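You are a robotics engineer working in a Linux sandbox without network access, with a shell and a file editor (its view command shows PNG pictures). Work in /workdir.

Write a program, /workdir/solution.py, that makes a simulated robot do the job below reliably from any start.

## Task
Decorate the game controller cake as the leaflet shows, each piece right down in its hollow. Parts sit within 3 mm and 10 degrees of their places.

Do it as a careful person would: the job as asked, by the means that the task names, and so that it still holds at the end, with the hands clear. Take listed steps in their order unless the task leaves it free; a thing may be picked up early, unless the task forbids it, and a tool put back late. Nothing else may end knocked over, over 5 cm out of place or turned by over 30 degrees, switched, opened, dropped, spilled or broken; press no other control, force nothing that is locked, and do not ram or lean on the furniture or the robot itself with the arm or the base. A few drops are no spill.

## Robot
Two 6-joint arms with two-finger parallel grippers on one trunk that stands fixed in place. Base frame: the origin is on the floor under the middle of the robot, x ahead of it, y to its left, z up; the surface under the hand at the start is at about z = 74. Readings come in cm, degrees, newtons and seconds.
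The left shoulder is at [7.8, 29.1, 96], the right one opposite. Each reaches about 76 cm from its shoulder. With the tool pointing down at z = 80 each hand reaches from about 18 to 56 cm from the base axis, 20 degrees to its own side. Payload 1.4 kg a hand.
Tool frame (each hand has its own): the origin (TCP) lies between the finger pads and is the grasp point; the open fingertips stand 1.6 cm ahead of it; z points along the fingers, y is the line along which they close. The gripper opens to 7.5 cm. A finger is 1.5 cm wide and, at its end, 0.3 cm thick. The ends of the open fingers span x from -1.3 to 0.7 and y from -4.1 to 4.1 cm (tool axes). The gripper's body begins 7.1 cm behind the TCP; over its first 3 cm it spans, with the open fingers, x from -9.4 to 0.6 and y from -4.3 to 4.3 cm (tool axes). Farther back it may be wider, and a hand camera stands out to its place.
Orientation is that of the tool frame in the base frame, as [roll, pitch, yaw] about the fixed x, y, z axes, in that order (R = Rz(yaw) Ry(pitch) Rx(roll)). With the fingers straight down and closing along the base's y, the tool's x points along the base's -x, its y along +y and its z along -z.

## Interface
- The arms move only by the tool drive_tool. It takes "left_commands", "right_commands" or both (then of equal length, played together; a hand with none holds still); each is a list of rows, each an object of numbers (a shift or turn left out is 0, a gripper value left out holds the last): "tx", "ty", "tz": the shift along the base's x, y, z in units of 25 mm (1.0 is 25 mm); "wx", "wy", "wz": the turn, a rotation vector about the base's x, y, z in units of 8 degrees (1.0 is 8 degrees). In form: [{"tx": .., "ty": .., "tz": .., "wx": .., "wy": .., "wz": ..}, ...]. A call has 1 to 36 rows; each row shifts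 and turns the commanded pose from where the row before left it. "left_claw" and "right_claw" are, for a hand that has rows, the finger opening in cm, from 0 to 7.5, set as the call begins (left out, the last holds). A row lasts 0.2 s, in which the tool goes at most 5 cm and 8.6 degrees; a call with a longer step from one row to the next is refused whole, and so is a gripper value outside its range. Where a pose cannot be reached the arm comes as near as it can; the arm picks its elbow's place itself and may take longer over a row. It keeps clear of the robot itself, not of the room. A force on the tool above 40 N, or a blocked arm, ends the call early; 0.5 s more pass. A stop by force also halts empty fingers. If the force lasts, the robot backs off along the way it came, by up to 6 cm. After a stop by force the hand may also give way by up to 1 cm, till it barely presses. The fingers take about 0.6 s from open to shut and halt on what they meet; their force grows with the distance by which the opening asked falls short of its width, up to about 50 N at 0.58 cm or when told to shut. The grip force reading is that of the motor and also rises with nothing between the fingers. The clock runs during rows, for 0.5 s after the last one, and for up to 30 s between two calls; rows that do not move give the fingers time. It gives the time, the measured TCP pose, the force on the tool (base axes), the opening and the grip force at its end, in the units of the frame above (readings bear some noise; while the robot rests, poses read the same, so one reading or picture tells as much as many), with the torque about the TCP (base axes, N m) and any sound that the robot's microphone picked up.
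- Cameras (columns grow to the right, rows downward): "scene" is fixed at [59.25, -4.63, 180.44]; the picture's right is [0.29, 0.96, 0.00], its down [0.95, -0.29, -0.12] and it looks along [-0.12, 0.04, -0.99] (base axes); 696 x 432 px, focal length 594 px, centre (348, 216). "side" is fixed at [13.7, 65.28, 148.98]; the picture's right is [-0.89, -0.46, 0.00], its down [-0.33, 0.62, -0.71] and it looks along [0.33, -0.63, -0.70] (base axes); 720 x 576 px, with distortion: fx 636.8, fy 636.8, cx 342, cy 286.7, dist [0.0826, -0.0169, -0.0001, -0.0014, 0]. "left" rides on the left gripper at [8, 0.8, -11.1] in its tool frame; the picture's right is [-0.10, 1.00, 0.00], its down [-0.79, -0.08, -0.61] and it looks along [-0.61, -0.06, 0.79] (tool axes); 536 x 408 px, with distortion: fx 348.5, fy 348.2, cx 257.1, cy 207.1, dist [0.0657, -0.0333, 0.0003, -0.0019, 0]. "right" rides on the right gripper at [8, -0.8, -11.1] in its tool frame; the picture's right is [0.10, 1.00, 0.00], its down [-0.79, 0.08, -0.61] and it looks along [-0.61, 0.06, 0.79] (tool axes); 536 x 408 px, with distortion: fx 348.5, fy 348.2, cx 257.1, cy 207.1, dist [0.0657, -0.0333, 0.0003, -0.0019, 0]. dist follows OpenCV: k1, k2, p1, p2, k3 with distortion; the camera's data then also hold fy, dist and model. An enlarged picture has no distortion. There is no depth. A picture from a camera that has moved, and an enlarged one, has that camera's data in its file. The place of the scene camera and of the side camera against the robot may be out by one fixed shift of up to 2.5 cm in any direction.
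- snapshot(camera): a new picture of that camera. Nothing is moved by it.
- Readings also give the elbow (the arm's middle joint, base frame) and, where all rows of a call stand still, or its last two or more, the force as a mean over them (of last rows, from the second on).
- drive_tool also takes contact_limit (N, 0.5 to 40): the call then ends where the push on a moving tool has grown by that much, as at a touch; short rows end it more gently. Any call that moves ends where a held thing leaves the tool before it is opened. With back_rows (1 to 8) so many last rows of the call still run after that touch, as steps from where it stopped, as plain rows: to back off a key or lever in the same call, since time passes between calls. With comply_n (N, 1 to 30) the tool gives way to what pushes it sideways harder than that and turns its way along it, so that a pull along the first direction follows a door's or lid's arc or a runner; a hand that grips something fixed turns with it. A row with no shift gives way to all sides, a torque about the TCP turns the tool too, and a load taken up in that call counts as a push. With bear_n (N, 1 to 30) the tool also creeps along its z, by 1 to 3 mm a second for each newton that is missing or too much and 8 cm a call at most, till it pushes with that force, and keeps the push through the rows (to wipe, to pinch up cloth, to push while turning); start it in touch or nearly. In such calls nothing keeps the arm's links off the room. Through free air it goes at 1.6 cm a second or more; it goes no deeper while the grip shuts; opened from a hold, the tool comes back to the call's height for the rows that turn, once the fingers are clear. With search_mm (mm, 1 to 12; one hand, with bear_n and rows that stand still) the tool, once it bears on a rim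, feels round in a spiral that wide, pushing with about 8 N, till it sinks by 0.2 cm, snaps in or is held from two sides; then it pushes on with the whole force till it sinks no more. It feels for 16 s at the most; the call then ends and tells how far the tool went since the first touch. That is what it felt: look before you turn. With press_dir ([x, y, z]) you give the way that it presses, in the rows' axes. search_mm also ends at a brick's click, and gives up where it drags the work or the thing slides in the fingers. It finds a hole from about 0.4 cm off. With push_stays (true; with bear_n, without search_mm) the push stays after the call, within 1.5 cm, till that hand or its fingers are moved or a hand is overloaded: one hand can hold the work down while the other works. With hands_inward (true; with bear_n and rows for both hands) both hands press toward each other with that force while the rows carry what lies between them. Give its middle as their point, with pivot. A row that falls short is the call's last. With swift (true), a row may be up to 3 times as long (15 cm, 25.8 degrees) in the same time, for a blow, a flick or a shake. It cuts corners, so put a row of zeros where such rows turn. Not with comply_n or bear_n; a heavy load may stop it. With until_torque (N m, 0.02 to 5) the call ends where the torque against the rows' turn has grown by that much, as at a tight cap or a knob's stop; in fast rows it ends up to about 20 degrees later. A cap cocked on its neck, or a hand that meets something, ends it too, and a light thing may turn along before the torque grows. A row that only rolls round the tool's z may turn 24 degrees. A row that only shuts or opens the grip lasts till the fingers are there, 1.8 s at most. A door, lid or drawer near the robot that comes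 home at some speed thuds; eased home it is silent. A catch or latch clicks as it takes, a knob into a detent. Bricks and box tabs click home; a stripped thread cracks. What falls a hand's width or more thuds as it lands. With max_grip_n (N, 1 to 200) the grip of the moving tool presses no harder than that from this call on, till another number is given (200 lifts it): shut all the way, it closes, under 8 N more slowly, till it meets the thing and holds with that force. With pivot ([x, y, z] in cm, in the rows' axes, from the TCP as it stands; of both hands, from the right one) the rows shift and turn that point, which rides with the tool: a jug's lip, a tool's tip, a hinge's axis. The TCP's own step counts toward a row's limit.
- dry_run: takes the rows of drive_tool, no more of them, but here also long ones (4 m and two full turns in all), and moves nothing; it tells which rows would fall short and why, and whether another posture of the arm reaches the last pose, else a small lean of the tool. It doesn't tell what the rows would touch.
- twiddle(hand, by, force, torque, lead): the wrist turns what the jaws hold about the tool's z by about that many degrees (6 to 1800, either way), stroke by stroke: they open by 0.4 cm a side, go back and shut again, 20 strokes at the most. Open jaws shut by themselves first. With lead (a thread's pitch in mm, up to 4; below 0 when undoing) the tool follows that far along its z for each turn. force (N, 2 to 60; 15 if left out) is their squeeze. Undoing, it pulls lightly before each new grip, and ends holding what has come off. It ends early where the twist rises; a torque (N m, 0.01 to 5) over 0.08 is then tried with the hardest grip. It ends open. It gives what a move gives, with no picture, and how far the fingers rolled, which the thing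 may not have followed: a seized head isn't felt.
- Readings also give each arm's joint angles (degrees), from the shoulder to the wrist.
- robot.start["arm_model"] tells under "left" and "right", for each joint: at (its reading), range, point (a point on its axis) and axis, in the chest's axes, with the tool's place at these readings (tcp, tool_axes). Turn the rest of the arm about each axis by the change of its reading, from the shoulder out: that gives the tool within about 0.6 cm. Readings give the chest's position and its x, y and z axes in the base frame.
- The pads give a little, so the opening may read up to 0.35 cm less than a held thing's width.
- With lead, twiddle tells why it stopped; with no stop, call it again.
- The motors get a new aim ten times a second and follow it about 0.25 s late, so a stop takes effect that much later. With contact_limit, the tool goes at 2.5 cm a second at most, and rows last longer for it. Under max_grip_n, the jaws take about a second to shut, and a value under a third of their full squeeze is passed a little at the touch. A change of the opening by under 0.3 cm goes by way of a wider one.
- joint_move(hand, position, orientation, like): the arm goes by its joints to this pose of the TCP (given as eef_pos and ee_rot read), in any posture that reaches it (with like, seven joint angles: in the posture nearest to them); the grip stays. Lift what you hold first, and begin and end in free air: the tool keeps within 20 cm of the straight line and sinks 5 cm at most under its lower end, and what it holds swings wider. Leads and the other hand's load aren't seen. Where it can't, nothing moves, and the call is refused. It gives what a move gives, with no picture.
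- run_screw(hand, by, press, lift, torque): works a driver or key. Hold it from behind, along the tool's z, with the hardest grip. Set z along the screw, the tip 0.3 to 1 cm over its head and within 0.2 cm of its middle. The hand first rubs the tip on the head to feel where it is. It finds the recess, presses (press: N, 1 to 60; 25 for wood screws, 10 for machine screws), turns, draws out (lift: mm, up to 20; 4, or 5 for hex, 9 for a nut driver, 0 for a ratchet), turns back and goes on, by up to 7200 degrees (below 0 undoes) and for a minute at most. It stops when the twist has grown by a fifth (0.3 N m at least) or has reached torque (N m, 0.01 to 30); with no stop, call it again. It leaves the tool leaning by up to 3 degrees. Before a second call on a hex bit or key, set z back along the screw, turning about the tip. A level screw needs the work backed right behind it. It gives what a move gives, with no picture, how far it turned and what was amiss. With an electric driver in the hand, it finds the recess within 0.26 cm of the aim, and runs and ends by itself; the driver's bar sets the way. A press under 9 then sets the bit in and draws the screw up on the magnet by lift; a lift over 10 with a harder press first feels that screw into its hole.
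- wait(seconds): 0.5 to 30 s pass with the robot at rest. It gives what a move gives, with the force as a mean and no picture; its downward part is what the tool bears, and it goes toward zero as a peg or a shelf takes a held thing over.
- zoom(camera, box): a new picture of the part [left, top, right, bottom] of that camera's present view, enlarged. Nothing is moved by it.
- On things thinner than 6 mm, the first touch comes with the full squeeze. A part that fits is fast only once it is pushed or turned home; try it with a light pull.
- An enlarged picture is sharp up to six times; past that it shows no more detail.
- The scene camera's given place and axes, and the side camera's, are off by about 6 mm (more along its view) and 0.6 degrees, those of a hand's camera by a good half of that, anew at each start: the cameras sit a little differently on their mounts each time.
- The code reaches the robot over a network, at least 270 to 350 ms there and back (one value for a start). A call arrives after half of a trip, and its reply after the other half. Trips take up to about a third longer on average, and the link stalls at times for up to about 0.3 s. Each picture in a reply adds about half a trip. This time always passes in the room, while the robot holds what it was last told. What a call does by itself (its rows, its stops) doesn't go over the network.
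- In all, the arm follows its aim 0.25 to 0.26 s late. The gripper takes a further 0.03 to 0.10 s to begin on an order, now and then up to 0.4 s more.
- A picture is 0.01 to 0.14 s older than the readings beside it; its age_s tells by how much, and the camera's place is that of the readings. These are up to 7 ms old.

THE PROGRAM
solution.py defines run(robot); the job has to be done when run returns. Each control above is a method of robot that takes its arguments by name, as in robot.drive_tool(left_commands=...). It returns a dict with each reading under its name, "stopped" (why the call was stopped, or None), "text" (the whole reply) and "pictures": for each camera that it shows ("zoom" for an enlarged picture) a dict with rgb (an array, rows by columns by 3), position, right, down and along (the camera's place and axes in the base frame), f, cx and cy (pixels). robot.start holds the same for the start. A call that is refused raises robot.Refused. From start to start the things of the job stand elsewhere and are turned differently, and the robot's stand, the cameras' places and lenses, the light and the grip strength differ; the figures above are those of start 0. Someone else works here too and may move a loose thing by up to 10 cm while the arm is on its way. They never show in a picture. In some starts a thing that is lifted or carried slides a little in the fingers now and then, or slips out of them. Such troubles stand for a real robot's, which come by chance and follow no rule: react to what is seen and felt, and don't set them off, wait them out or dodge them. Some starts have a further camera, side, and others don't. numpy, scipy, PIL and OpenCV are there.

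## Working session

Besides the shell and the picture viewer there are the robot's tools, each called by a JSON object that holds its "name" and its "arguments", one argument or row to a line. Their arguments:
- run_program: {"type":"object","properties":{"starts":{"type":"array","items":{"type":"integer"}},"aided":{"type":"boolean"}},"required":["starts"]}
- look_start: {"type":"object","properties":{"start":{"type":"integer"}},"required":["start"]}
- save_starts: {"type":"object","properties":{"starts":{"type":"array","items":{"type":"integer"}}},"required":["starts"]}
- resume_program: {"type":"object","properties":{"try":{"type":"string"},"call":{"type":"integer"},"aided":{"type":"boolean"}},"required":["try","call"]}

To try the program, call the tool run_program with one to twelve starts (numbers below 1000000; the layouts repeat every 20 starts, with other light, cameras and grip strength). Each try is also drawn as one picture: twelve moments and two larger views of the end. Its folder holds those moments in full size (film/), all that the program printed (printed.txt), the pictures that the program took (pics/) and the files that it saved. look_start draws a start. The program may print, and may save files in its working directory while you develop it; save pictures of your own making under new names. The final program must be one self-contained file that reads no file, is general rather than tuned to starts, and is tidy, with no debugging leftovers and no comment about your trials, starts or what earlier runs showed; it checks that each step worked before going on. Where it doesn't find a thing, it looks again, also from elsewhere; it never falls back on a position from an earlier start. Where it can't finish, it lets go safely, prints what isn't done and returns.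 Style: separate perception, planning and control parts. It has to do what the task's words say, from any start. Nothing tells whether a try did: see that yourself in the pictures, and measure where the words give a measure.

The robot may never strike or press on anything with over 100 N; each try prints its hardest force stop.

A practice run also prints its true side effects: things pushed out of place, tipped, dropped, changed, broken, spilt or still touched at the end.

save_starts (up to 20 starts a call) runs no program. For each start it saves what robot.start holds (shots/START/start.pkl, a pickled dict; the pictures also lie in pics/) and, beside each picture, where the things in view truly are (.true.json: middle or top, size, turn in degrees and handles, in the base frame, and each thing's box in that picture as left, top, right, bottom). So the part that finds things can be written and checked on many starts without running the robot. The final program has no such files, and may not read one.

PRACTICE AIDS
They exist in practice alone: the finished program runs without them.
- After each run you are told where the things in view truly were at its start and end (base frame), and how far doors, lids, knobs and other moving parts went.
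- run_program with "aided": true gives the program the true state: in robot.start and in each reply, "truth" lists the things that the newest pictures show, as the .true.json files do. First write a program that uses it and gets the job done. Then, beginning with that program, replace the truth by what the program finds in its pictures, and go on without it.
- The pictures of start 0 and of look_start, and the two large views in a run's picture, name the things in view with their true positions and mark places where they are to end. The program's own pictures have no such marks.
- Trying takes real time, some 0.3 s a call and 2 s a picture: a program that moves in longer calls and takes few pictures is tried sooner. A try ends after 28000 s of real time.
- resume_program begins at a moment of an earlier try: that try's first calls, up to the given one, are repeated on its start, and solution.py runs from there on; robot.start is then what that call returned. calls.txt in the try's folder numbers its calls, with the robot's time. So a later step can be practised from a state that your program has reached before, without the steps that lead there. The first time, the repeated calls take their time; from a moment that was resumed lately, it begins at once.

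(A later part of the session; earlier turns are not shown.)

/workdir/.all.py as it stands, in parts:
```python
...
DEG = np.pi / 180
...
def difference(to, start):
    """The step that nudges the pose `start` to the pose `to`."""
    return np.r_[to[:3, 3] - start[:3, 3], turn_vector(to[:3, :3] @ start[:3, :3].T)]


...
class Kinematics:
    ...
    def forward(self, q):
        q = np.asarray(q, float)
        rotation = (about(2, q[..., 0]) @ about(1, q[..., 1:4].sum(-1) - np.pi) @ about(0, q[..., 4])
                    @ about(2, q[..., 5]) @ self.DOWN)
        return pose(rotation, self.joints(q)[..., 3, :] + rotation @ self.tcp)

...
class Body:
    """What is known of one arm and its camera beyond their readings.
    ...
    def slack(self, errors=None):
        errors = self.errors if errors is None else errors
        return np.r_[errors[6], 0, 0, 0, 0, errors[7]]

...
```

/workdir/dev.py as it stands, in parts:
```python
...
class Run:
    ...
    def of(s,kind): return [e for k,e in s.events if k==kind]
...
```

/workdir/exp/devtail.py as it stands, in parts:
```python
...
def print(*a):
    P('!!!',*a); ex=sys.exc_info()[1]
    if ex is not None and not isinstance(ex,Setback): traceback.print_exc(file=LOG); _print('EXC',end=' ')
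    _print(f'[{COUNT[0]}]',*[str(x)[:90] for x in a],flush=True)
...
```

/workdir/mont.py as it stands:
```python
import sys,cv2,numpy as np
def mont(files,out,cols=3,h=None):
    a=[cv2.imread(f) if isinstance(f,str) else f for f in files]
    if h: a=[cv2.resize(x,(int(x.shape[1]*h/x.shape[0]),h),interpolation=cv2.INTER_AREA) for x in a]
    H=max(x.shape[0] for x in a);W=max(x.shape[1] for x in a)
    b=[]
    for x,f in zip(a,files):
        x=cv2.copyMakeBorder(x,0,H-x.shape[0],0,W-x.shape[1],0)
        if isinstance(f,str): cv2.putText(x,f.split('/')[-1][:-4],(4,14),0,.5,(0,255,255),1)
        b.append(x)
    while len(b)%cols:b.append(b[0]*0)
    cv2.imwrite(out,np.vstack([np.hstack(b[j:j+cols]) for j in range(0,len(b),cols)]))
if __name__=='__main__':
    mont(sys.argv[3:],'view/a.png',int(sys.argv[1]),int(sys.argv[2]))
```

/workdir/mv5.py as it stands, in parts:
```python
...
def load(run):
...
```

```bash
cd /workdir && awk -F'[[|]' '$2>=36 && $2<=60' runs/022_start1/log.txt | cut -c1-130; awk -F'[[|]' '$2>=106 && $2<=118' runs/022_start1/log.txt | cut -c1-130
```

```text
[36|82] locate pink button [ 58.55 -32.31  75.71] tilt 0 s[0.92 0.8 ] clear el [55, 25] [0.9 1. ]
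[36|82] ===== cross t 511 cpu 55 sim 238
[37|85]   aim_at [0. 0. 0.] [0. 0. 0.] s [0.] 0 
[38|87]   aim_at [-0.04  0.1   0.1 ] [ 0.  -0.2  0.1] s [0.9] 174 
[38|89]     trim [-0.01 -0.12 -0.05] -> [-0.02 -0.05 -0.02]
[38|90]   shut left 4.92 lean 49 tips 1.52
[39|92]   check_hold [ 0.08 -0.06  0.06] [-1.5  0.  -1.1] s [0.97] 181 
[39|92] dest [49.6  -5.47 80.35] tilt 0 IN bend 48 lean 36
[41|97]   measure [ 0.01 -0.   -0.01] [-0.  -0.   0.1] s [0.92 0.95] 306 
[41|97]     over seat [-0.2   0.46  2.33] tilt 0.7 yaw -0.5
[41|101]     line_up [ 0.89 -0.23  0.34] -> [-0.    0.01  0.01] 4
[42|102]     rims left [0.02 0.06 0.01] 0.69/174 0.69/173 doubt 0.01
[43|103]     rims right [ 0. -0.  0.] 0.69/233 0.68/234 doubt 0.01
[43|103]   measure [ 0.07 -0.   -0.03] [ 0.1 -0.1  0.1] s [0.92 0.89] 306 
[43|103]     over seat [-0.13 -0.1   1.11] tilt 0.8 yaw 0.8
[43|103]     line_up [0.   0.01 0.  ] -> [0.   0.01 0.  ] 0
[43|104]   dip 1.22 sunk [-0.05 -0.07  0.27] F [-1.1, -0.8, -0.4]
[43|105]   dip 0.53 sunk [-0.08 -0.12  0.3 ] F [-0.6, -1.0, 0.7]
[43|107]   dip -1.07 sunk [-0.32  0.01 -0.51] F [2.6, -4.7, -1.4]
[43|107]   MISSED [-0.32  0.01 -0.51]
[44|108]     rims left [-0.03 -0.1  -0.04] 0.69/166 0.70/167 doubt 0.01
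[45|109]     rims right [-0.01  0.    0.01] 0.68/226 0.68/226 doubt 0.01
[45|109]   measure [-0.09 -0.    0.03] [0.  0.2 0.1] s [0.92 0.87] 299 
[45|109]     over seat [-0.09 -0.1   1.04] tilt 0.9 yaw 0.9
[45|116]     line_up [-0.06  0.01 -0.02] -> [-0.02  0.03  0.04] 6
[47|118]     rims right [0.   0.01 0.01] 0.68/231 0.68/230 doubt 0.01
[47|118]   measure [ 0.06 -0.   -0.03] [ 0.  -0.2  0. ] s [0.91 0.88] 306 
[47|118]     over seat [-0.05 -0.12  1.09] tilt 1.3 yaw 0.1
[47|123]     line_up [-0.06 -0.04 -0.01] -> [-0.02  0.01  0.03] 5
[48|124]     rims left [-0.01 -0.12 -0.02] 0.68/163 0.68/164 doubt 0.01
[49|125]   measure [-0.06 -0.01  0.03] [-0.1  0.1  0.1] s [0.89 0.92] 303 
[49|125]     over seat [-0.22  0.09  0.98] tilt 0.9 yaw -0.5
[49|130]     line_up [0.14 0.15 0.06] -> [-0.    0.02  0.01] 5
[50|131]     rims left [-0.02 -0.01 -0.06] 0.59/150 0.59/150 doubt 0.01
[51|132]   measure [-0.01  0.   -0.  ] [ 0.1 -0.1 -0. ] s [0.92 0.89] 306 
[51|132]     over seat [-0.07  0.08  0.86] tilt 0.6 yaw 1.1
[51|139]     line_up [0.1  0.03 0.04] -> [0.01 0.02 0.02] 6
[51|140]   dip 1.35 sunk [ 0.05  0.14 -0.01] F [-0.1, 1.5, 0.2]
[51|142]   dip -0.73 sunk [-0.16  0.19 -0.8 ] F [4.1, -5.3, 0.0]
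[51|142]   MISSED [-0.16  0.19 -0.8 ]
[53|144]     rims right [-0.  0.  0.] 0.66/236 0.66/236 doubt 0.01
[53|144]   measure [-0.02 -0.    0.01] [ 0.   0.1 -0. ] s [0.92 0.87] 306 
[53|144]     over seat [-0.23 -0.05  1.41] tilt 0.0 yaw 0.1
[53|150]     line_up [ 0.17 -0.05  0.07] -> [ 0.02 -0.03 -0.04] 6
[55|152]     rims right [-0.    0.01 -0.  ] 0.67/241 0.67/241 doubt 0.01
[55|152]   measure [-0.03 -0.    0.01] [-0.  0. -0.] s [0.94 0.88] 303 
[55|152]     over seat [-0.32 -0.13  1.53] tilt 0.7 yaw 0.9
[55|154]     line_up [ 0.09  0.05 -0.02] -> [ 0.01 -0.01 -0.01] 2
[57|156]     rims right [-0.  0. -0.] 0.66/239 0.67/239 doubt 0.01
[57|156]   measure [-0.01  0.   -0.  ] [-0.  -0.  -0.2] s [0.94 0.91] 307 
[57|156]     over seat [-0.25 -0.15  1.56] tilt 0.4 yaw 0.2
[57|159]     line_up [ 0.07 -0.03 -0.01] -> [ 0.02  0.01 -0.01] 3
[59|161]     rims right [-0.  0.  0.] 0.67/242 0.67/242 doubt 0.01
[59|161]   measure [ 0.01 -0.   -0.  ] [ 0.  -0.   0.1] s [0.94 0.9 ] 304 
[59|161]     over seat [-0.3  -0.12  1.55] tilt 0.6 yaw 0.2
[59|168]     line_up [ 0.1   0.02 -0.  ] -> [-0.05 -0.09 -0.03] 6
[59|169]   dip 1.72 sunk [ 0.06 -0.1   0.51] F [-4.5, 4.1, -0.4]
[59|170]   ENTERED [ 0.03 -0.07  0.47]
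[106|314]   aim_at [ 0.07  0.12 -0.  ] [ 0.  -0.1 -0.2] s [0.88] 160 [1.]
[107|316]   aim_at [-0.09  0.07 -0.02] [ 0.1 -0.2 -0.3] s [0.87] 159 [0.4]
[107|317]     trim [-0.01 -0.05 -0.07] -> [-0.01 -0.05 -0.07]
[107|318]   shut right 1.87 lean 45 tips 0.71
[108|320]   check_hold [-0.03 -0.02  0.  ] [ 0.1 -0.2  0.1] s [0.88] 107 [0.]
[108|320] dest [49.35 14.63 80.4 ] tilt 0 IN bend 48 lean 45
[110|325]   measure [ 0.06  0.03 -0.02] [-0.2  0.  -0. ] s [0.92 0.91] 123 [0. 0.]
[110|325]     over seat [0.36 0.22 3.87] tilt 0.3 yaw 20.4
[110|327]     line_up [0.82 0.35 0.43] -> [ 0.05 -0.   -0.03] 2
[112|329]   measure [-0.01 -0.01  0.  ] [ 0.4 -0.5 -0. ] s [0.91 0.87] 106 [0. 0.]
[112|329]     over seat [ 0.03 -0.19  1.41] tilt 1.6 yaw 13.7
[112|330]     line_up [-0.05  0.1  -0.05] -> [ 0.03  0.02 -0.03] 1
[112|331]   dip 1.45 sunk [0.06 0.04 0.17] F [0.6, 0.6, 1.3]
[112|332]   dip 0.63 sunk [0.07 0.05 0.27] F [1.3, 1.8, 0.3]
[112|334]   dip -1.04 sunk [-0.05 -0.03 -0.17] F [2.1, 3.1, -0.7]
[112|334]   MISSED [-0.05 -0.03 -0.17]
[114|336]   measure [-0.06 -0.03  0.03] [0.2 0.  0. ] s [0.84 0.73] 105 [0. 0.]
[114|336]     over seat [-0.   -0.02  0.76] tilt 1.7 yaw 13.9
[114|339]     line_up [-0.02 -0.03 -0.03] -> [-0.02  0.    0.01] 3
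[116|341]   measure [-0.03 -0.02  0.01] [ 0.2 -0.   0. ] s [0.9  0.87] 105 [0. 0.]
[116|341]     over seat [ 0.09 -0.    1.21] tilt 0.3 yaw 17.6
[116|344]     line_up [ 0.07 -0.01  0.01] -> [-0.01 -0.01  0.01] 3
[118|346]   measure [-0.03 -0.02  0.01] [ 0.2 -0.3  0. ] s [0.86 0.86] 104 [0. 0.]
[118|346]     over seat [ 0.03 -0.07  1.24] tilt 0.4 yaw 17.5
[118|347]     line_up [-0.    0.05 -0.02] -> [ 0.   -0.02  0.01] 1
[118|348]   dip 1.34 sunk [0.   0.01 0.24] F [-2.3, -3.5, 0.0]
[118|349]   dip 0.56 sunk [-0.02  0.04  0.55] F [-1.6, -2.0, -0.1]
[118|350]   ENTERED [-0.04  0.03  0.52]
```

```bash
cd /workdir && awk -F'[[|]' '$2>=60 && $2<=124' runs/022_start17/log.txt | grep -v -E "aim_at|trim" | cut -c1-130
```

```text
[61|153] seated? bar [-0.07  0.07  0.02] [ 0.1 -0.   0.9] [0.93 0.85] 105 
[61|153] ===== bar t 909 cpu 77 sim 399
[63|162]   shut left 2.48 lean 30 tips 0.37
[64|164]   check_hold [ 0.04 -0.01  0.04] [-0.2 -0.2 -0.2] s [0.88] 111 
[64|164] dest [30.5  -7.   74.61] tilt 90 LAYOVER bend 97 lean 30
[65|166]   check_hold [ 0.01 -0.03 -0.01] [-0.2 -0.2  0. ] s [0.94] 111 
[65|168]   pressed [-0.14  0.41 -0.42]
[67|176] locate bar [30.79 -7.19 74.67] tilt 90 s[0.87 0.77] clear el [62, 34] 
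[69|186]   shut left 2.49 lean 44 tips 0.37
[70|188]   check_hold [-0.04  0.07  0.06] [-1.2 -0.3 -0. ] s [0.93] 105 
[70|188] dest [31.5   7.5  74.99] tilt 167 LAYOVER bend 56 lean -33
[71|190]   check_hold [ 0.  0. -0.] [-0.2 -0.  -0. ] s [0.95] 106 
[71|192]   pressed [-0.03  0.17 -0.72]
[73|200] locate bar [31.5   6.88 74.98] tilt 0 s[0.92 0.86] clear el [62, 32] 
[75|207]   shut left 1.13 lean -16 tips 1.26
[76|209]   check_hold [-0.02  0.    0.17] [-0.2 -1.1 -0.1] s [0.85] 75 
[76|209] dest [54.78 10.29 80.56] tilt 0 IN bend 44 lean -16
[78|213]   measure [-0.    0.03 -0.11] [-0.4  0.5  0.5] s [0.84 0.87] 134 
[78|213]     over seat [-0.3   0.17  3.45] tilt 0.2 yaw 0.5
[78|220]     line_up [ 0.7  -0.48  0.2 ] -> [ 0.15  0.04 -0.05] 6
[80|222]   measure [ 0.01  0.01 -0.03] [0. 0. 0.] s [0.79 0.9 ] 126 
[80|222]     over seat [-0.06 -0.08  0.87] tilt 1.0 yaw -0.3
[80|224]     line_up [ 0.2  -0.06  0.03] -> [ 0.01 -0.01 -0.01] 2
[82|226]   measure [-0.01  0.    0.01] [0.  0.1 0.2] s [0.81 0.85] 125 
[82|226]     over seat [-0.05  0.17  1.28] tilt 0.8 yaw -0.6
[82|230]     line_up [ 0.05 -0.09  0.04] -> [-0.02  0.01  0.02] 4
[84|232]   measure [-0.    0.01 -0.04] [-0.1  0.2  0.2] s [0.79 0.88] 126 
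[84|232]     over seat [-0.2   0.17  0.89] tilt 0.4 yaw 0.2
[84|233]     line_up [-0.03 -0.23  0.11] -> [-0.01  0.    0.01] 1
[84|234]   dip 1.10 sunk [0.04 0.02 0.01] F [1.3, 0.4, 2.1]
[84|236]   dip -0.76 sunk [-0.11  0.16 -0.55] F [8.2, -1.2, 0.7]
[84|236]   MISSED [-0.11  0.16 -0.55]
[86|238]   measure [ 0.01  0.02 -0.05] [ 0.1 -0.1  0. ] s [0.8  0.92] 126 
[86|238]     over seat [-0.1   0.09  1.02] tilt 0.9 yaw 0.3
[86|242]     line_up [ 0.01 -0.09  0.04] -> [-0.01 -0.01  0.01] 4
[88|244]   measure [-0.01  0.    0.  ] [-0.2  0.1  0.1] s [0.79 0.91] 126 
[88|244]     over seat [-0.13  0.16  1.28] tilt 0.9 yaw 1.4
[88|247]     line_up [ 0.03 -0.15  0.07] -> [0.   0.03 0.01] 3
[90|249]   measure [ 0.    0.   -0.01] [ 0.1 -0.   0.1] s [0.79 0.9 ] 125 
[90|249]     over seat [-0.11  0.15  1.26] tilt 1.1 yaw -0.8
[90|256]     line_up [ 0.02 -0.13  0.07] -> [-0.    0.01  0.01] 6
[92|258]   measure [ 0.    0.01 -0.02] [-0.1 -0.   0.1] s [0.79 0.87] 126 
[92|258]     over seat [-0.21  0.17  1.13] tilt 1.3 yaw -0.3
[92|259]     line_up [-0.03 -0.23  0.12] -> [-0.01 -0.02  0.01] 1
[92|260]   dip 1.28 sunk [ 0.17 -0.    0.03] F [-3.5, 0.8, 0.7]
[92|262]   dip -0.75 sunk [-0.08  0.11 -0.86] F [4.0, -1.0, 0.3]
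[92|262]   MISSED [-0.08  0.11 -0.86]
[94|264]   measure [-0.   -0.    0.02] [-0.1  0.1  0.1] s [0.81 0.85] 126 
[94|264]     over seat [-0.1   0.01  1.45] tilt 1.5 yaw 0.0
[94|267]     line_up [ 0.34 -0.23  0.12] -> [ 0.02  0.03 -0.01] 3
[96|269]   measure [0.   0.   0.01] [ 0.4 -0.2 -0.1] s [0.79 0.86] 126 
[96|269]     over seat [0.03 0.31 1.48] tilt 2.2 yaw -0.2
[96|271]     line_up [ 0.01 -0.1   0.05] -> [ 0.01 -0.03 -0.02] 2
[98|273]   measure [ 0.    0.01 -0.03] [ 0.   0.  -0.1] s [0.8  0.92] 127 
[98|273]     over seat [-0.01  0.22  1.28] tilt 1.4 yaw 1.3
[98|277]     line_up [ 0.05 -0.13  0.04] -> [ 0.01  0.01 -0.  ] 4
[100|279]   measure [ 0.    0.01 -0.03] [-0.1  0.1  0. ] s [0.8  0.91] 126 
[100|279]     over seat [-0.11  0.25  1.06] tilt 1.5 yaw 0.7
[100|281]     line_up [-0.03 -0.22  0.11] -> [ 0.   -0.02 -0.  ] 2
[100|282]   dip 1.29 sunk [0.14 0.02 0.46] F [-6.0, 0.5, -1.3]
[100|283]   ENTERED [0.13 0.08 0.45]
[102|288] seated? bar [-0.07 -0.02  0.17] [-0.4 -1.2 -0. ] [0.85 0.67] 100 
[102|288] ===== pink button t 1618 cpu 105 sim 695
[104|299]   shut left 1.88 lean 37 tips 0.95
[105|301]   check_hold [-0.03  0.03  0.06] [-1.  -0.4 -0.1] s [0.91] 110 [-0.8]
[105|301] dest [56.4  -0.46 80.61] tilt 0 IN bend 52 lean 36
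[107|305]   measure [ 0.03 -0.01 -0.02] [0.2 0.6 0. ] s [0.89 0.91] 120 [0. 0.]
[107|305]     over seat [-0.65  0.4   2.89] tilt 0.8 yaw 20.1
[107|308]     line_up [ 0.21 -1.02  0.24] -> [ 0.03 -0.02 -0.05] 3
[109|310]   measure [-0.01  0.01  0.  ] [-0.5  0.2 -0. ] s [0.86 0.86] 116 [1. 0.]
[109|310]     over seat [0.21 0.02 1.19] tilt 1.3 yaw 12.5
[109|311]     line_up [ 0.13  0.12 -0.04] -> [-0.01 -0.01 -0.  ] 1
[109|312]   dip 1.30 sunk [ 0.08 -0.    0.27] F [-2.0, 1.0, -0.1]
[109|313]   dip 0.53 sunk [0.08 0.01 0.29] F [-1.8, 2.5, 0.3]
[109|315]   dip -1.04 sunk [-0.13  0.09 -0.51] F [-0.6, 1.4, -1.5]
[109|315]   MISSED [-0.13  0.09 -0.51]
[111|317]   measure [ 0.    0.01 -0.  ] [-0.2  0.1 -0. ] s [0.9  0.85] 116 [0.3 0. ]
[111|317]     over seat [0.08 0.09 1.06] tilt 1.3 yaw 10.9
[111|317]     line_up [-0.01  0.02  0.02] -> [-0.01  0.02  0.02] 0
[111|318]   dip 1.16 sunk [0.02 0.02 0.21] F [-0.8, 0.4, 1.0]
[111|319]   dip 0.59 sunk [0.02 0.03 0.25] F [-2.3, 0.4, 0.5]
[111|321]   dip -1.00 sunk [-0.23  0.09 -0.58] F [5.2, -2.2, -1.3]
[111|321]   MISSED [-0.23  0.09 -0.58]
[113|323]   measure [-0.02  0.01  0.01] [ 0.  0. -0.] s [0.84 0.88] 116 [0.3 0. ]
[113|323]     over seat [0.08 0.09 1.15] tilt 1.3 yaw 10.9
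[113|325]     line_up [ 0.12 -0.12  0.07] -> [0.   0.03 0.01] 2
[115|327]   measure [-0.02  0.01  0.01] [ 0.1 -0.1 -0. ] s [0.87 0.89] 116 [0.5 0. ]
[115|327]     over seat [0.22 0.15 1.22] tilt 0.8 yaw 11.8
[115|328]     line_up [ 0.05  0.04 -0.02] -> [ 0.03 -0.01 -0.04] 1
[115|329]   dip 1.30 sunk [ 0.17 -0.04  0.48] F [-2.5, 1.9, -1.1]
[115|330]   ENTERED [ 0.12 -0.09  0.46]
[117|335] seated? pink button [-0.08  0.07  0.  ] [-0.2 -0.6 -0.1] [0.87 0.83] 85 [1.  0.8]
[117|335] ===== green button t 1846 cpu 112 sim 790
[119|345]   shut right 1.9 lean 51 tips 0.66
[120|347]   check_hold [ 0.03  0.11 -0.03] [1.3 2.  0.1] s [0.85] 117 [0.]
[120|347] dest [31.5   7.5  74.96] tilt 0 LAYOVER bend 117 lean 50
[121|350]   check_hold [ 0.01  0.01 -0.  ] [ 0.2  0.2 -0. ] s [0.93] 117 [0.]
[121|352]   pressed [-0.23 -0.45 -0.46]
[123|361] locate green button [31.85  7.75 75.02] tilt 0 s[0.85 0.88] clear el [62, 27] [0.3 1. ]
```

```bash
cd /workdir && cat > mv3.py <<'E'
from dev import *
d=pickle.load(open(sys.argv[1]+'/ev.pkl','rb')); a,b=int(sys.argv[2]),int(sys.argv[3])
f=lambda v:' '.join('%5.2f'%x for x in v/DEG); last={}
for m in d['moves']:
    if a<=m['n']<=b and m['by']!='swing':
        cr=m['start']-last.get(m['side'],m['start'])
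        print('%3d %s %-5s'%(m['n'],m['side'][0],m['by'][:5]),'want',f(m['corners'][-1]-m['start']),'| miss',f(m['end']-m['corners'][-1]),'| sag',f(m['sag'][1:4]),('crept '+f(cr)) if np.abs(cr).max()>.03*DEG else '')
    last[m['side']]=m['end']
print(np.degrees([m for m in d['moves'] if m['n']==b][0]['end']))
E
python mv3.py runs/022_start17 78 100
```

```text
 78 l line_ want  0.00  2.80  0.00 -1.84 -0.98 -1.27 | miss  0.02 -0.41  0.16 -0.12  0.28  0.13 | sag -0.07  0.53 -0.39 crept  0.03 -0.14  0.23 -0.07  0.21 -0.04
 78 l line_ want  0.00  0.00  0.00  0.00 -0.35  0.79 | miss -0.01 -0.01  1.01 -0.17 -0.06  0.08 | sag -0.15  0.53 -0.41 
 78 l line_ want  0.00  0.00  0.00 -0.74  0.06 -0.64 | miss -0.06  0.13 -0.07  0.16  0.07 -0.18 | sag -0.15  0.53 -0.41 
 78 l line_ want  0.00  0.00  0.00  0.00  0.05  1.03 | miss  0.07 -0.02  0.09  0.00  0.15 -0.08 | sag -0.15  0.53 -0.38 
 78 l line_ want  0.00  0.00  0.00  0.00 -0.32  0.56 | miss -0.06 -0.09  0.60 -0.05 -0.01  0.09 | sag -0.15  0.53 -0.38 
 78 l line_ want  0.00 -0.44  0.00 -0.64  0.17 -1.16 | miss  0.05 -0.01  0.26 -0.29  0.21 -0.02 | sag -0.15  0.53 -0.38 
 78 l line_ want  0.00  0.00  0.00  0.00 -0.28  0.00 | miss -0.05  0.09  0.27  0.09 -0.14  0.06 | sag -0.16  0.53 -0.43 
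 80 l line_ want  0.00 -0.35  0.00 -0.41 -0.06  0.00 | miss -0.02 -0.10 -0.03 -0.20 -0.10  0.01 | sag -0.16  0.53 -0.43 crept  0.13 -0.26  0.54 -0.32  0.12 -0.08
 80 l line_ want  0.00  0.00  0.00  0.00  0.15 -0.74 | miss  0.01  0.01 -0.01  0.09  0.01  0.05 | sag -0.18  0.53 -0.48 
 82 l line_ want  0.00  0.00  0.00  0.00 -0.25  0.76 | miss -0.05  0.17  0.34  0.27  0.02  0.12 | sag -0.18  0.53 -0.48 crept  0.06 -0.18  0.38 -0.27  0.19 -0.00
 82 l line_ want  0.00  0.00  0.00 -0.57  0.09 -0.36 | miss -0.08 -0.04  0.09  0.46  0.02 -0.12 | sag -0.18  0.53 -0.48 
 82 l line_ want  0.00  0.00  0.00 -0.55  0.19  0.00 | miss  0.00  0.06 -0.10  0.01 -0.16 -0.00 | sag -0.18  0.53 -0.38 
 82 l line_ want  0.00  0.00  0.00  0.00  0.15  0.12 | miss -0.07  0.02 -0.03 -0.02  0.18  0.11 | sag -0.18  0.53 -0.38 
 84 l line_ want  0.00  0.00  0.00  0.00 -0.64  0.23 | miss -0.05  0.19 -0.41  0.28  0.03 -0.07 | sag -0.18  0.53 -0.38 crept  0.08 -0.22  0.45 -0.26  0.19  0.01
 84 l dip   want  0.00  1.19  0.00  0.00  0.00  0.00 | miss -0.02 -0.91  0.37 -0.15 -0.02 -0.04 | sag -0.18  0.53 -0.38 
 84 l dip   want  0.00 -0.83  0.00  0.00  0.00  0.00 | miss -0.11  0.32 -0.16  0.10  0.03 -0.01 | sag -0.18  0.53 -0.38 crept  0.01 -0.00 -0.07  0.05 -0.10  0.00
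 86 l line_ want  0.00  0.00  0.00  0.00 -0.25  0.22 | miss  0.08  0.11 -0.08  0.21  0.01 -0.17 | sag -0.18  0.53 -0.38 crept  0.17 -0.19  0.42 -0.20  0.18 -0.05
 86 l line_ want  0.00  0.00  0.00  0.00 -0.27  0.76 | miss -0.07  0.06 -0.04  0.05 -0.04 -0.09 | sag -0.18  0.53 -0.38 
 86 l line_ want  0.00  0.00  0.00  0.00  0.17  0.23 | miss -0.09  0.06 -0.13  0.10  0.15  0.21 | sag -0.18  0.53 -0.38 
 86 l line_ want  0.00 -0.31  0.00  0.00  0.13 -0.21 | miss -0.02 -0.08  0.07 -0.08  0.08  0.18 | sag -0.18  0.53 -0.38 
 88 l line_ want  0.00  0.00  0.00 -0.42 -0.35 -1.67 | miss -0.06  0.08 -0.15  0.02 -0.12  0.07 | sag -0.19  0.53 -0.38 crept  0.13 -0.25  0.48 -0.30  0.12 -0.06
 88 l line_ want  0.00  0.00  0.00  0.00  0.26 -0.53 | miss -0.04  0.08 -0.06  0.02 -0.09 -0.03 | sag -0.19  0.53 -0.38 
 88 l line_ want  0.00  0.00  0.00  0.00  0.23 -0.17 | miss -0.02 -0.04  0.09 -0.07 -0.02  0.08 | sag -0.19  0.53 -0.38 
 90 l line_ want  0.00  0.00  0.00  0.00 -0.36  0.51 | miss -0.05  0.14  0.14  0.16  0.20  0.16 | sag -0.19  0.53 -0.38 crept  0.09 -0.08  0.12 -0.02  0.19 -0.10
 90 l line_ want  0.00  0.00  0.00  0.00 -0.16  1.14 | miss  0.09  0.03 -0.04  0.10  0.07 -0.11 | sag -0.19  0.53 -0.38 
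 90 l line_ want  0.00  0.00  0.00  0.00 -0.33  0.57 | miss -0.03 -0.10  0.43 -0.09 -0.03  0.12 | sag -0.19  0.53 -0.38 
 90 l line_ want  0.00  0.00  0.00 -0.64  0.12 -1.71 | miss -0.10  0.06 -0.07 -0.27 -0.06  0.14 | sag -0.19  0.53 -0.38 
 90 l line_ want  0.00  0.00  0.00  0.00  0.43 -1.85 | miss  0.01 -0.02  0.29 -0.01 -0.07 -0.05 | sag -0.19  0.53 -0.43 
 90 l line_ want  0.00 -0.36  0.00  0.00  0.00  1.13 | miss -0.07  0.04 -0.18  0.22  0.01 -0.14 | sag -0.19  0.53 -0.43 
 90 l line_ want  0.00  0.00  0.00  0.00  0.14  0.51 | miss -0.07  0.04 -0.06  0.01  0.19  0.00 | sag -0.18  0.53 -0.43 
 92 l line_ want  0.00  0.00  0.00  0.00 -0.64  0.23 | miss -0.00  0.19 -0.23  0.18 -0.04  0.08 | sag -0.18  0.53 -0.43 crept  0.12 -0.24  0.47 -0.30  0.16 -0.02
 92 l dip   want  0.00  1.39  0.00  0.00  0.00  0.00 | miss -0.07 -1.07  0.71 -0.17  0.01  0.05 | sag -0.18  0.53 -0.43 
 92 l dip   want  0.00 -0.82  0.00  0.00  0.00  0.00 | miss -0.02 -0.12 -0.02  0.00  0.01 -0.03 | sag -0.18  0.53 -0.43 crept -0.05 -0.00 -0.18  0.17  0.00  0.04
 94 l line_ want  0.00  0.00  0.00 -0.75 -0.41  0.00 | miss -0.10  0.11 -0.14 -0.00  0.04  0.04 | sag -0.18  0.53 -0.43 crept  0.11 -0.16  0.32 -0.19  0.14 -0.04
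 94 l line_ want  0.00  0.00  0.00  0.00  0.16  0.00 | miss  0.01 -0.03  0.08 -0.05 -0.16 -0.01 | sag -0.18  0.53 -0.43 
 94 l line_ want  0.00  0.00  0.00  0.00  0.14  0.00 | miss  0.02  0.02 -0.05  0.03 -0.14 -0.01 | sag -0.18  0.53 -0.43 
 96 l line_ want  0.00  0.00  0.00  0.00 -0.27  0.30 | miss -0.02  0.12  0.09  0.20  0.10 -0.00 | sag -0.18  0.53 -0.43 crept  0.07 -0.13  0.27 -0.17  0.21 -0.03
 96 l line_ want  0.00  0.00  0.00  0.00 -0.13  1.27 | miss -0.01  0.01  0.10 -0.11  0.09  0.05 | sag -0.18  0.53 -0.43 
 98 l line_ want  0.00  0.00  0.00  0.00 -0.34  0.67 | miss -0.02  0.25 -0.12  0.36 -0.27 -0.07 | sag -0.18  0.53 -0.43 crept  0.10 -0.15  0.24 -0.12  0.20 -0.06
 98 l line_ want  0.00  0.00  0.00 -0.62  0.35 -1.62 | miss -0.11 -0.12  0.24  0.25  0.17  0.09 | sag -0.18  0.53 -0.43 
 98 l line_ want  0.00  0.00  0.00 -0.38  0.13  0.00 | miss -0.05  0.03 -0.09  0.09 -0.05 -0.03 | sag -0.18  0.53 -0.38 
 98 l line_ want  0.00  0.00  0.00  0.00  0.18  0.34 | miss -0.06  0.01 -0.02  0.01  0.16  0.06 | sag -0.18  0.53 -0.36 
100 l line_ want  0.00  0.00  0.00  0.00 -0.62  0.19 | miss  0.03  0.22 -0.44  0.28 -0.01  0.09 | sag -0.18  0.53 -0.36 crept  0.09 -0.20  0.42 -0.30  0.12 -0.06
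100 l line_ want  0.00  0.00  0.00  0.00 -0.14 -0.56 | miss  0.00 -0.08  0.14 -0.11  0.01 -0.06 | sag -0.18  0.53 -0.36 
100 l dip   want  0.00  1.41  0.00  0.00  0.00  0.00 | miss -0.09 -0.27  0.16 -0.15  0.04  0.03 | sag -0.18  0.53 -0.36 
100 l slide want -0.00 -0.97 -1.66  2.62  0.00  0.00 | miss  0.05  0.18  0.20  0.21 -0.04 -0.03 | sag -0.18  0.53 -0.36 crept -0.07 -0.08  0.11 -0.16  0.03  0.06
100 l rise  want -0.00 -0.56 -1.26  1.82  0.00  0.00 | miss -0.01  0.05  0.30 -0.04  0.03 -0.00 | sag -0.18  0.53 -0.36 
[-12.78  56.45  59.42  56.19 -19.27 105.47]
```

```bash
cd /workdir && cat > mv6.py <<'E'
from dev import *
for run in sys.argv[1:]:
  d=pickle.load(open(run+'/ev.pkl','rb')); B={h:Body(h,d['start']) for h in('left','right')}
  looks={e['n']:e for k,e in d['events'] if k=='look'}
  for h in B:
    k=B[h].kinematics; rows=[]
    for i,m in enumerate(d['moves']):
        if m['side']!=h: continue
        nx=[x for x in d['moves'][i+1:] if x['side']==h]
        if nx and nx[0]['n']==m['n']: continue
        l=[looks[n] for n in range(m['n']+1,(nx[0]['n'] if nx else m['n'])+1) if looks[n]['side']==h]
        if not l: continue
        l=l[0]; q=l['posture'][:6]-l['posture'][6:]*np.array([.17,0,0,0,0,.13])*DEG
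        a,b=k.forward(m['end']),k.forward(q); e=difference(b,a); R=a[:3,:3]
        rows.append(np.r_[l['n'],e[:3],e[3:]/DEG,e[:3]@R,e[3:]@R/DEG,m['end'][5]/DEG])
    rows=np.array(rows); print(run[-3:],h,len(rows),'base mean',np.median(rows[:,1:7],0),'mad',np.median(abs(rows[:,1:7]-np.median(rows[:,1:7],0)),0),'tool mean',np.median(rows[:,7:13],0),'mad',np.median(abs(rows[:,7:13]-np.median(rows[:,7:13],0)),0))
    if len(sys.argv)==2 and h=='left': print(rows[::2])
E
python mv6.py runs/022_start17;  python mv6.py runs/022_start* | cut -c1-220; cat runs/022_start17/pics/000_left.json | head -c 900
```

```text
t17 left 89 base mean [-0.    0.08 -0.02  0.02  0.    0.07] mad [0.04 0.09 0.01 0.04 0.05 0.11] tool mean [-0.01  0.04  0.01  0.04 -0.01 -0.05] mad [0.06 0.09 0.02 0.08 0.05 0.11]
[[   1.      0.01   -0.     -0.02   -0.01   -0.02   -0.     -0.01   -0.      0.02    0.01   -0.02   -0.      0.02]
 [   4.     -0.01    0.     -0.03    0.01    0.04    0.      0.02   -0.      0.03    0.      0.04   -0.     16.59]
 [  11.     -0.02    0.1    -0.01    0.02    0.11    0.18    0.1     0.04   -0.02    0.02    0.07   -0.2   -31.35]
 [  13.      0.08    0.1     0.01    0.01   -0.06    0.09   -0.08    0.09    0.02   -0.04   -0.06   -0.07   35.17]
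 [  18.     -0.06    0.12    0.01    0.05   -0.05    0.1    -0.03    0.14    0.     -0.08   -0.08   -0.06   15.86]
 [  20.     -0.01    0.23    0.02    0.18   -0.11    0.17   -0.23    0.03    0.      0.08   -0.2    -0.16   70.75]
 [  22.     -0.03    0.1    -0.04   -0.11    0.02    0.14    0.05    0.09    0.04    0.13   -0.02   -0.13  -26.57]
 [  24.     -0.     -0.07   -0.02    0.19   -0.04   -0.2     0.06    0.03    0.03    0.08   -0.15    0.22  100.82]
 [  26.      0.01   -0.15   -0.04   -0.06    0.03   -0.13   -0.02   -0.15    0.05    0.09    0.03    0.11  -14.39]
 [  28.     -0.07   -0.12   -0.01   -0.02    0.11   -0.27   -0.04   -0.13    0.04    0.25    0.05    0.14  -59.63]
 [  30.     -0.14   -0.1    -0.01    0.07    0.07   -0.26   -0.03   -0.17    0.05    0.23    0.1     0.13  -40.06]
 [  40.      0.02   -0.16   -0.03    0.02    0.2    -0.2    -0.16   -0.01    0.05    0.23    0.04    0.17 -101.65]
 [  42.      0.      0.13   -0.03   -0.01   -0.02    0.12   -0.01    0.13    0.03   -0.02   -0.02   -0.12   -1.99]
 [  44.     -0.02    0.04   -0.02    0.01   -0.01   -0.02    0.02    0.04    0.01    0.     -0.01    0.03   -1.23]
 [  47.      0.02    0.18   -0.01   -0.02   -0.02    0.15   -0.02    0.18    0.01   -0.02   -0.03   -0.15   17.97]
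 [  51.     -0.05   -0.11   -0.03    0.03    0.06   -0.19    0.     -0.12    0.04    0.11    0.07    0.15  -23.56]
 [  53.     -0.01    0.08   -0.02   -0.06    0.06    0.07    0.06    0.06   -0.02    0.03    0.01   -0.1   -23.06]
 [  56.      0.06    0.19   -0.02    0.02   -0.01    0.12   -0.06    0.18    0.04   -0.07   -0.02   -0.1    30.13]
 [  60.      0.08    0.15   -0.03   -0.04    0.03    0.18   -0.06    0.15    0.06   -0.06    0.02   -0.18   29.02]
 [  63.     -0.04    0.21   -0.01   -0.      0.02    0.25    0.12    0.16   -0.07   -0.13    0.01   -0.22  -36.5 ]
 [  65.      0.11    0.09    0.     -0.02   -0.      0.1     0.02    0.14   -0.02   -0.05   -0.02   -0.08   -1.67]
 [  69.      0.11    0.13   -0.02    0.01   -0.04    0.13    0.05    0.15   -0.04   -0.13   -0.01   -0.06   -1.74]
 [  71.     -0.14   -0.12   -0.04    0.01    0.22   -0.03   -0.12   -0.15   -0.03    0.18    0.02    0.13  -29.28]
 [  73.     -0.11   -0.06    0.01    0.09    0.18   -0.28   -0.08   -0.08    0.06    0.33    0.      0.09  -96.31]
 [  75.      0.1     0.07   -0.03   -0.03    0.      0.27   -0.1     0.07   -0.      0.1    -0.01   -0.25   33.93]
 [  77.     -0.1    -0.09   -0.02    0.21   -0.05   -0.23    0.08    0.1     0.04   -0.02   -0.2     0.24  105.5 ]
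 [  81.     -0.07   -0.07   -0.04    0.17   -0.08   -0.05    0.05    0.07    0.06    0.06   -0.17    0.08  104.09]
 [  85.     -0.04    0.12   -0.06    0.18   -0.02    0.06   -0.14    0.04    0.01    0.04   -0.18   -0.04  104.84]
 [  89.     -0.02    0.05   -0.02    0.19   -0.03   -0.     -0.05    0.02   -0.      0.03   -0.19    0.02  103.63]
 [  93.      0.02    0.17   -0.03    0.13   -0.08    0.11   -0.16   -0.02   -0.03    0.11   -0.13   -0.07  104.29]
 [  97.     -0.      0.11   -0.01    0.19   -0.09    0.02   -0.11    0.     -0.03    0.1    -0.19    0.03  105.88]
 [ 101.      0.02    0.17   -0.05    0.1    -0.04    0.19   -0.17   -0.03   -0.01    0.11   -0.11   -0.16  104.9 ]
 [ 104.      0.13    0.13   -0.02    0.08    0.05    0.11    0.03    0.18   -0.01   -0.08    0.08   -0.08    4.68]
 [ 106.     -0.15   -0.19   -0.01   -0.07    0.01   -0.29    0.05   -0.24   -0.01    0.23   -0.01    0.18    4.36]
 [ 110.     -0.13   -0.12   -0.03   -0.03    0.13   -0.19    0.05   -0.18    0.01    0.2     0.09    0.09   -3.72]
 [ 114.     -0.15   -0.15   -0.04    0.1     0.03   -0.26    0.05   -0.21    0.02    0.11    0.09    0.24   -2.77]
 [ 122.      0.11    0.08   -0.03    0.01   -0.05    0.13   -0.12    0.07    0.01    0.01   -0.06   -0.12   42.04]
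 [ 128.     -0.02    0.17   -0.02    0.02    0.09    0.15    0.11    0.09   -0.1    -0.08    0.07   -0.14  -27.4 ]
 [ 148.      0.01    0.17   -0.      0.05    0.09    0.2     0.08    0.12   -0.09   -0.13    0.09   -0.16  -29.09]
 [ 156.      0.02   -0.09   -0.01    0.02   -0.06   -0.19    0.     -0.09    0.02    0.08   -0.05    0.18    2.37]
 [ 158.      0.      0.21   -0.09    0.1     0.19    0.11    0.12    0.19    0.03   -0.06    0.21   -0.12    4.39]
 [ 162.      0.05    0.15   -0.02   -0.01    0.08    0.21    0.01    0.16    0.     -0.05    0.06   -0.21    9.2 ]
 [ 165.     -0.04    0.15    0.02    0.17   -0.04    0.11   -0.02    0.15   -0.02   -0.18   -0.1    -0.01    1.04]
 [ 167.      0.      0.04   -0.01    0.02    0.11    0.07    0.04    0.02   -0.      0.04    0.08   -0.09   -1.03]
 [ 179.      0.08    0.13   -0.03    0.01   -0.08    0.13   -0.05    0.15    0.03   -0.04   -0.08   -0.12   18.68]]
t17 right 55 base mean [ 0.06 -0.06  0.03  0.06 -0.   -0.08] mad [0.07 0.09 0.02 0.04 0.04 0.14] tool mean [-0.04 -0.08 -0.01  0.03 -0.03  0.07] mad [0.03 0.1  0.02 0.07 0.05 0.11]
rt0 left 58 base mean [ 0.03  0.09  0.   -0.01 -0.05  0.15] mad [0.03 0.07 0.01 0.02 0.03 0.08] tool mean [-0.    0.1  -0.01 -0.06 -0.05 -0.09] mad [0.03 0.07 0.02 0.06 0.03 0.09]
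rt0 right 57 base mean [ 0.04 -0.07 -0.04 -0.03  0.03 -0.09] mad [0.03 0.07 0.02 0.03 0.04 0.08] tool mean [ 0.01 -0.02  0.04  0.01  0.04  0.06] mad [0.03 0.09 0.02 0.05 0.05 0.07]
rt1 left 65 base mean [-0.01  0.12 -0.03 -0.02  0.06  0.04] mad [0.05 0.1  0.02 0.04 0.05 0.12] tool mean [ 0.07  0.01 -0.    0.08  0.04 -0.06] mad [0.06 0.12 0.04 0.08 0.04 0.13]
rt1 right 50 base mean [ 0.   -0.09  0.05 -0.05 -0.   -0.1 ] mad [0.03 0.06 0.01 0.05 0.04 0.11] tool mean [-0.01 -0.08 -0.05  0.15  0.04 -0.  ] mad [0.02 0.07 0.02 0.06 0.02 0.04]
t13 left 49 base mean [-0.01  0.02 -0.01 -0.01 -0.02  0.  ] mad [0.02 0.02 0.02 0.03 0.03 0.07] tool mean [ 0.02  0.02 -0.   -0.02 -0.03  0.  ] mad [0.01 0.02 0.01 0.03 0.02 0.08]
t13 right 62 base mean [ 0.04  0.01  0.02  0.03 -0.03  0.02] mad [0.02 0.05 0.01 0.04 0.03 0.07] tool mean [-0.04 -0.01  0.   -0.07 -0.04  0.01] mad [0.02 0.04 0.02 0.04 0.03 0.06]
t15 left 54 base mean [-0.02  0.03 -0.06  0.   -0.04  0.02] mad [0.02 0.02 0.02 0.02 0.03 0.02] tool mean [ 0.07  0.01  0.03 -0.   -0.05 -0.02] mad [0.03 0.02 0.02 0.03 0.02 0.03]
t15 right 57 base mean [ 0.02 -0.03  0.02 -0.01 -0.02 -0.07] mad [0.03 0.08 0.01 0.03 0.03 0.12] tool mean [-0.02 -0.04 -0.03  0.06 -0.01  0.06] mad [0.02 0.07 0.02 0.05 0.03 0.09]
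t17 left 89 base mean [-0.    0.08 -0.02  0.02  0.    0.07] mad [0.04 0.09 0.01 0.04 0.05 0.11] tool mean [-0.01  0.04  0.01  0.04 -0.01 -0.05] mad [0.06 0.09 0.02 0.08 0.05 0.11]
t17 right 55 base mean [ 0.06 -0.06  0.03  0.06 -0.   -0.08] mad [0.07 0.09 0.02 0.04 0.04 0.14] tool mean [-0.04 -0.08 -0.01  0.03 -0.03  0.07] mad [0.03 0.1  0.02 0.07 0.05 0.11]
t19 left 67 base mean [-0.    0.01 -0.    0.03  0.    0.04] mad [0.01 0.02 0.01 0.05 0.04 0.03] tool mean [ 0.01  0.01 -0.   -0.07 -0.02 -0.02] mad [0.02 0.02 0.01 0.03 0.03 0.02]
t19 right 61 base mean [ 0.02  0.01 -0.02  0.02 -0.02  0.  ] mad [0.06 0.14 0.01 0.04 0.03 0.18] tool mean [ 0.   -0.02  0.03  0.01 -0.04  0.  ] mad [0.05 0.11 0.03 0.09 0.02 0.16]
{"position": [22.12, 15.06, 112.48], "right": [0.1045, 0.9946, 0.0012], "down": [0.7817, -0.0829, 0.6182], "along": [0.6149, -0.0636, -0.786], "f": 348.5, "cx": 257.1, "cy": 207.1, "fy": 348.2, "dist": [0.0657, -0.0333, 0.0003, -0.0019, 0], "model": "radial", "age_s": 0.038}
```

```bash
cd /workdir && cat > mv6.py <<'E'
from dev import *
for run in sys.argv[1:]:
  R=Run(run); B=R.B
  looks={e['n']:e for e in R.of('look')}
  for h in B:
    k=B[h].kinematics; A=[];Y=[];A2=[];Y2=[]
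    for i,m in enumerate(R.moves):
        if m['side']!=h or m['n']<17: continue
        nx=[x for x in R.moves[i+1:] if x['side']==h]
        if nx and nx[0]['n']==m['n']: continue
        l=[looks[n] for n in range(m['n']+1,(nx[0]['n'] if nx else m['n'])+1) if looks[n]['side']==h]
        if not l: continue
        l=l[0]; q=l['posture'][:6]-l['posture'][6:]*B[h].slack()
        a,b=k.forward(m['end'])@B[h].given_mount,k.forward(q)@B[h].given_mount; e=difference(b,a)
        A.append(np.c_[np.eye(3),a[:3,:3]]); Y.append(np.c_[e[:3],e[3:]/DEG])
    A=np.vstack(A);Y=np.vstack(Y); c=np.linalg.lstsq(A,Y,rcond=None)[0]
    print(run[-3:],h,len(A)//3,'raw rms',np.round(np.sqrt((Y**2).mean(0)),3).tolist(),'res',np.round(np.sqrt(((Y-A@c)**2).mean(0)),3).tolist(),'pos',c[:,0],'rot',c[:,1])
E
python mv6.py runs/022_start* | cut -c1-220
```

```text
rt0 left 50 raw rms [0.033, 0.062] res [0.018, 0.038] pos [ 0.01 -0.03 -0.1   0.04  0.07 -0.09] rot [-0.09 -0.03  0.03  0.01  0.06  0.07]
rt0 right 50 raw rms [0.031, 0.06] res [0.019, 0.036] pos [ 0.02  0.    0.01 -0.01 -0.04  0.02] rot [-0.08 -0.04  0.01  0.06  0.05  0.06]
rt1 left 57 raw rms [0.059, 0.074] res [0.026, 0.042] pos [ 0.05  0.04 -0.09 -0.02  0.04 -0.12] rot [ 0.06  0.01 -0.07  0.01  0.02 -0.15]
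rt1 right 43 raw rms [0.04, 0.065] res [0.022, 0.035] pos [-0.    0.02  0.05 -0.01 -0.   -0.02] rot [ 0.03  0.   -0.04  0.05 -0.02 -0.09]
t13 left 41 raw rms [0.032, 0.053] res [0.019, 0.046] pos [ 0.01 -0.02 -0.07  0.03  0.02 -0.06] rot [-0.01 -0.02  0.05 -0.02 -0.02  0.02]
t13 right 55 raw rms [0.035, 0.069] res [0.024, 0.048] pos [ 0.02  0.01  0.02 -0.02 -0.    0.02] rot [-0.02 -0.03  0.02 -0.03  0.04  0.06]
t15 left 46 raw rms [0.057, 0.05] res [0.024, 0.041] pos [ 0.01  0.01 -0.1  -0.01  0.01 -0.07] rot [ 0.01 -0.04 -0.02 -0.02  0.03 -0.02]
t15 right 50 raw rms [0.032, 0.046] res [0.024, 0.035] pos [ 0.    0.02  0.02  0.01  0.01 -0.01] rot [ 0.01 -0.04  0.05  0.03 -0.08  0.02]
t17 left 81 raw rms [0.037, 0.079] res [0.019, 0.04] pos [-0.02  0.02 -0.09 -0.    0.07 -0.02] rot [ 0.1   0.06  0.09 -0.07 -0.15 -0.01]
t17 right 48 raw rms [0.037, 0.073] res [0.026, 0.052] pos [-0.01 -0.01  0.02 -0.02  0.02  0.04] rot [ 0.1   0.02  0.1   0.01 -0.13 -0.01]
t19 left 59 raw rms [0.028, 0.065] res [0.019, 0.041] pos [ 0.02 -0.   -0.06 -0.02  0.02 -0.05] rot [-0.01  0.04  0.07 -0.03  0.03  0.07]
t19 right 54 raw rms [0.039, 0.052] res [0.027, 0.042] pos [ 0.01  0.01  0.03 -0.01 -0.07  0.02] rot [-0.01  0.01  0.06 -0.05 -0.03  0.03]
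```

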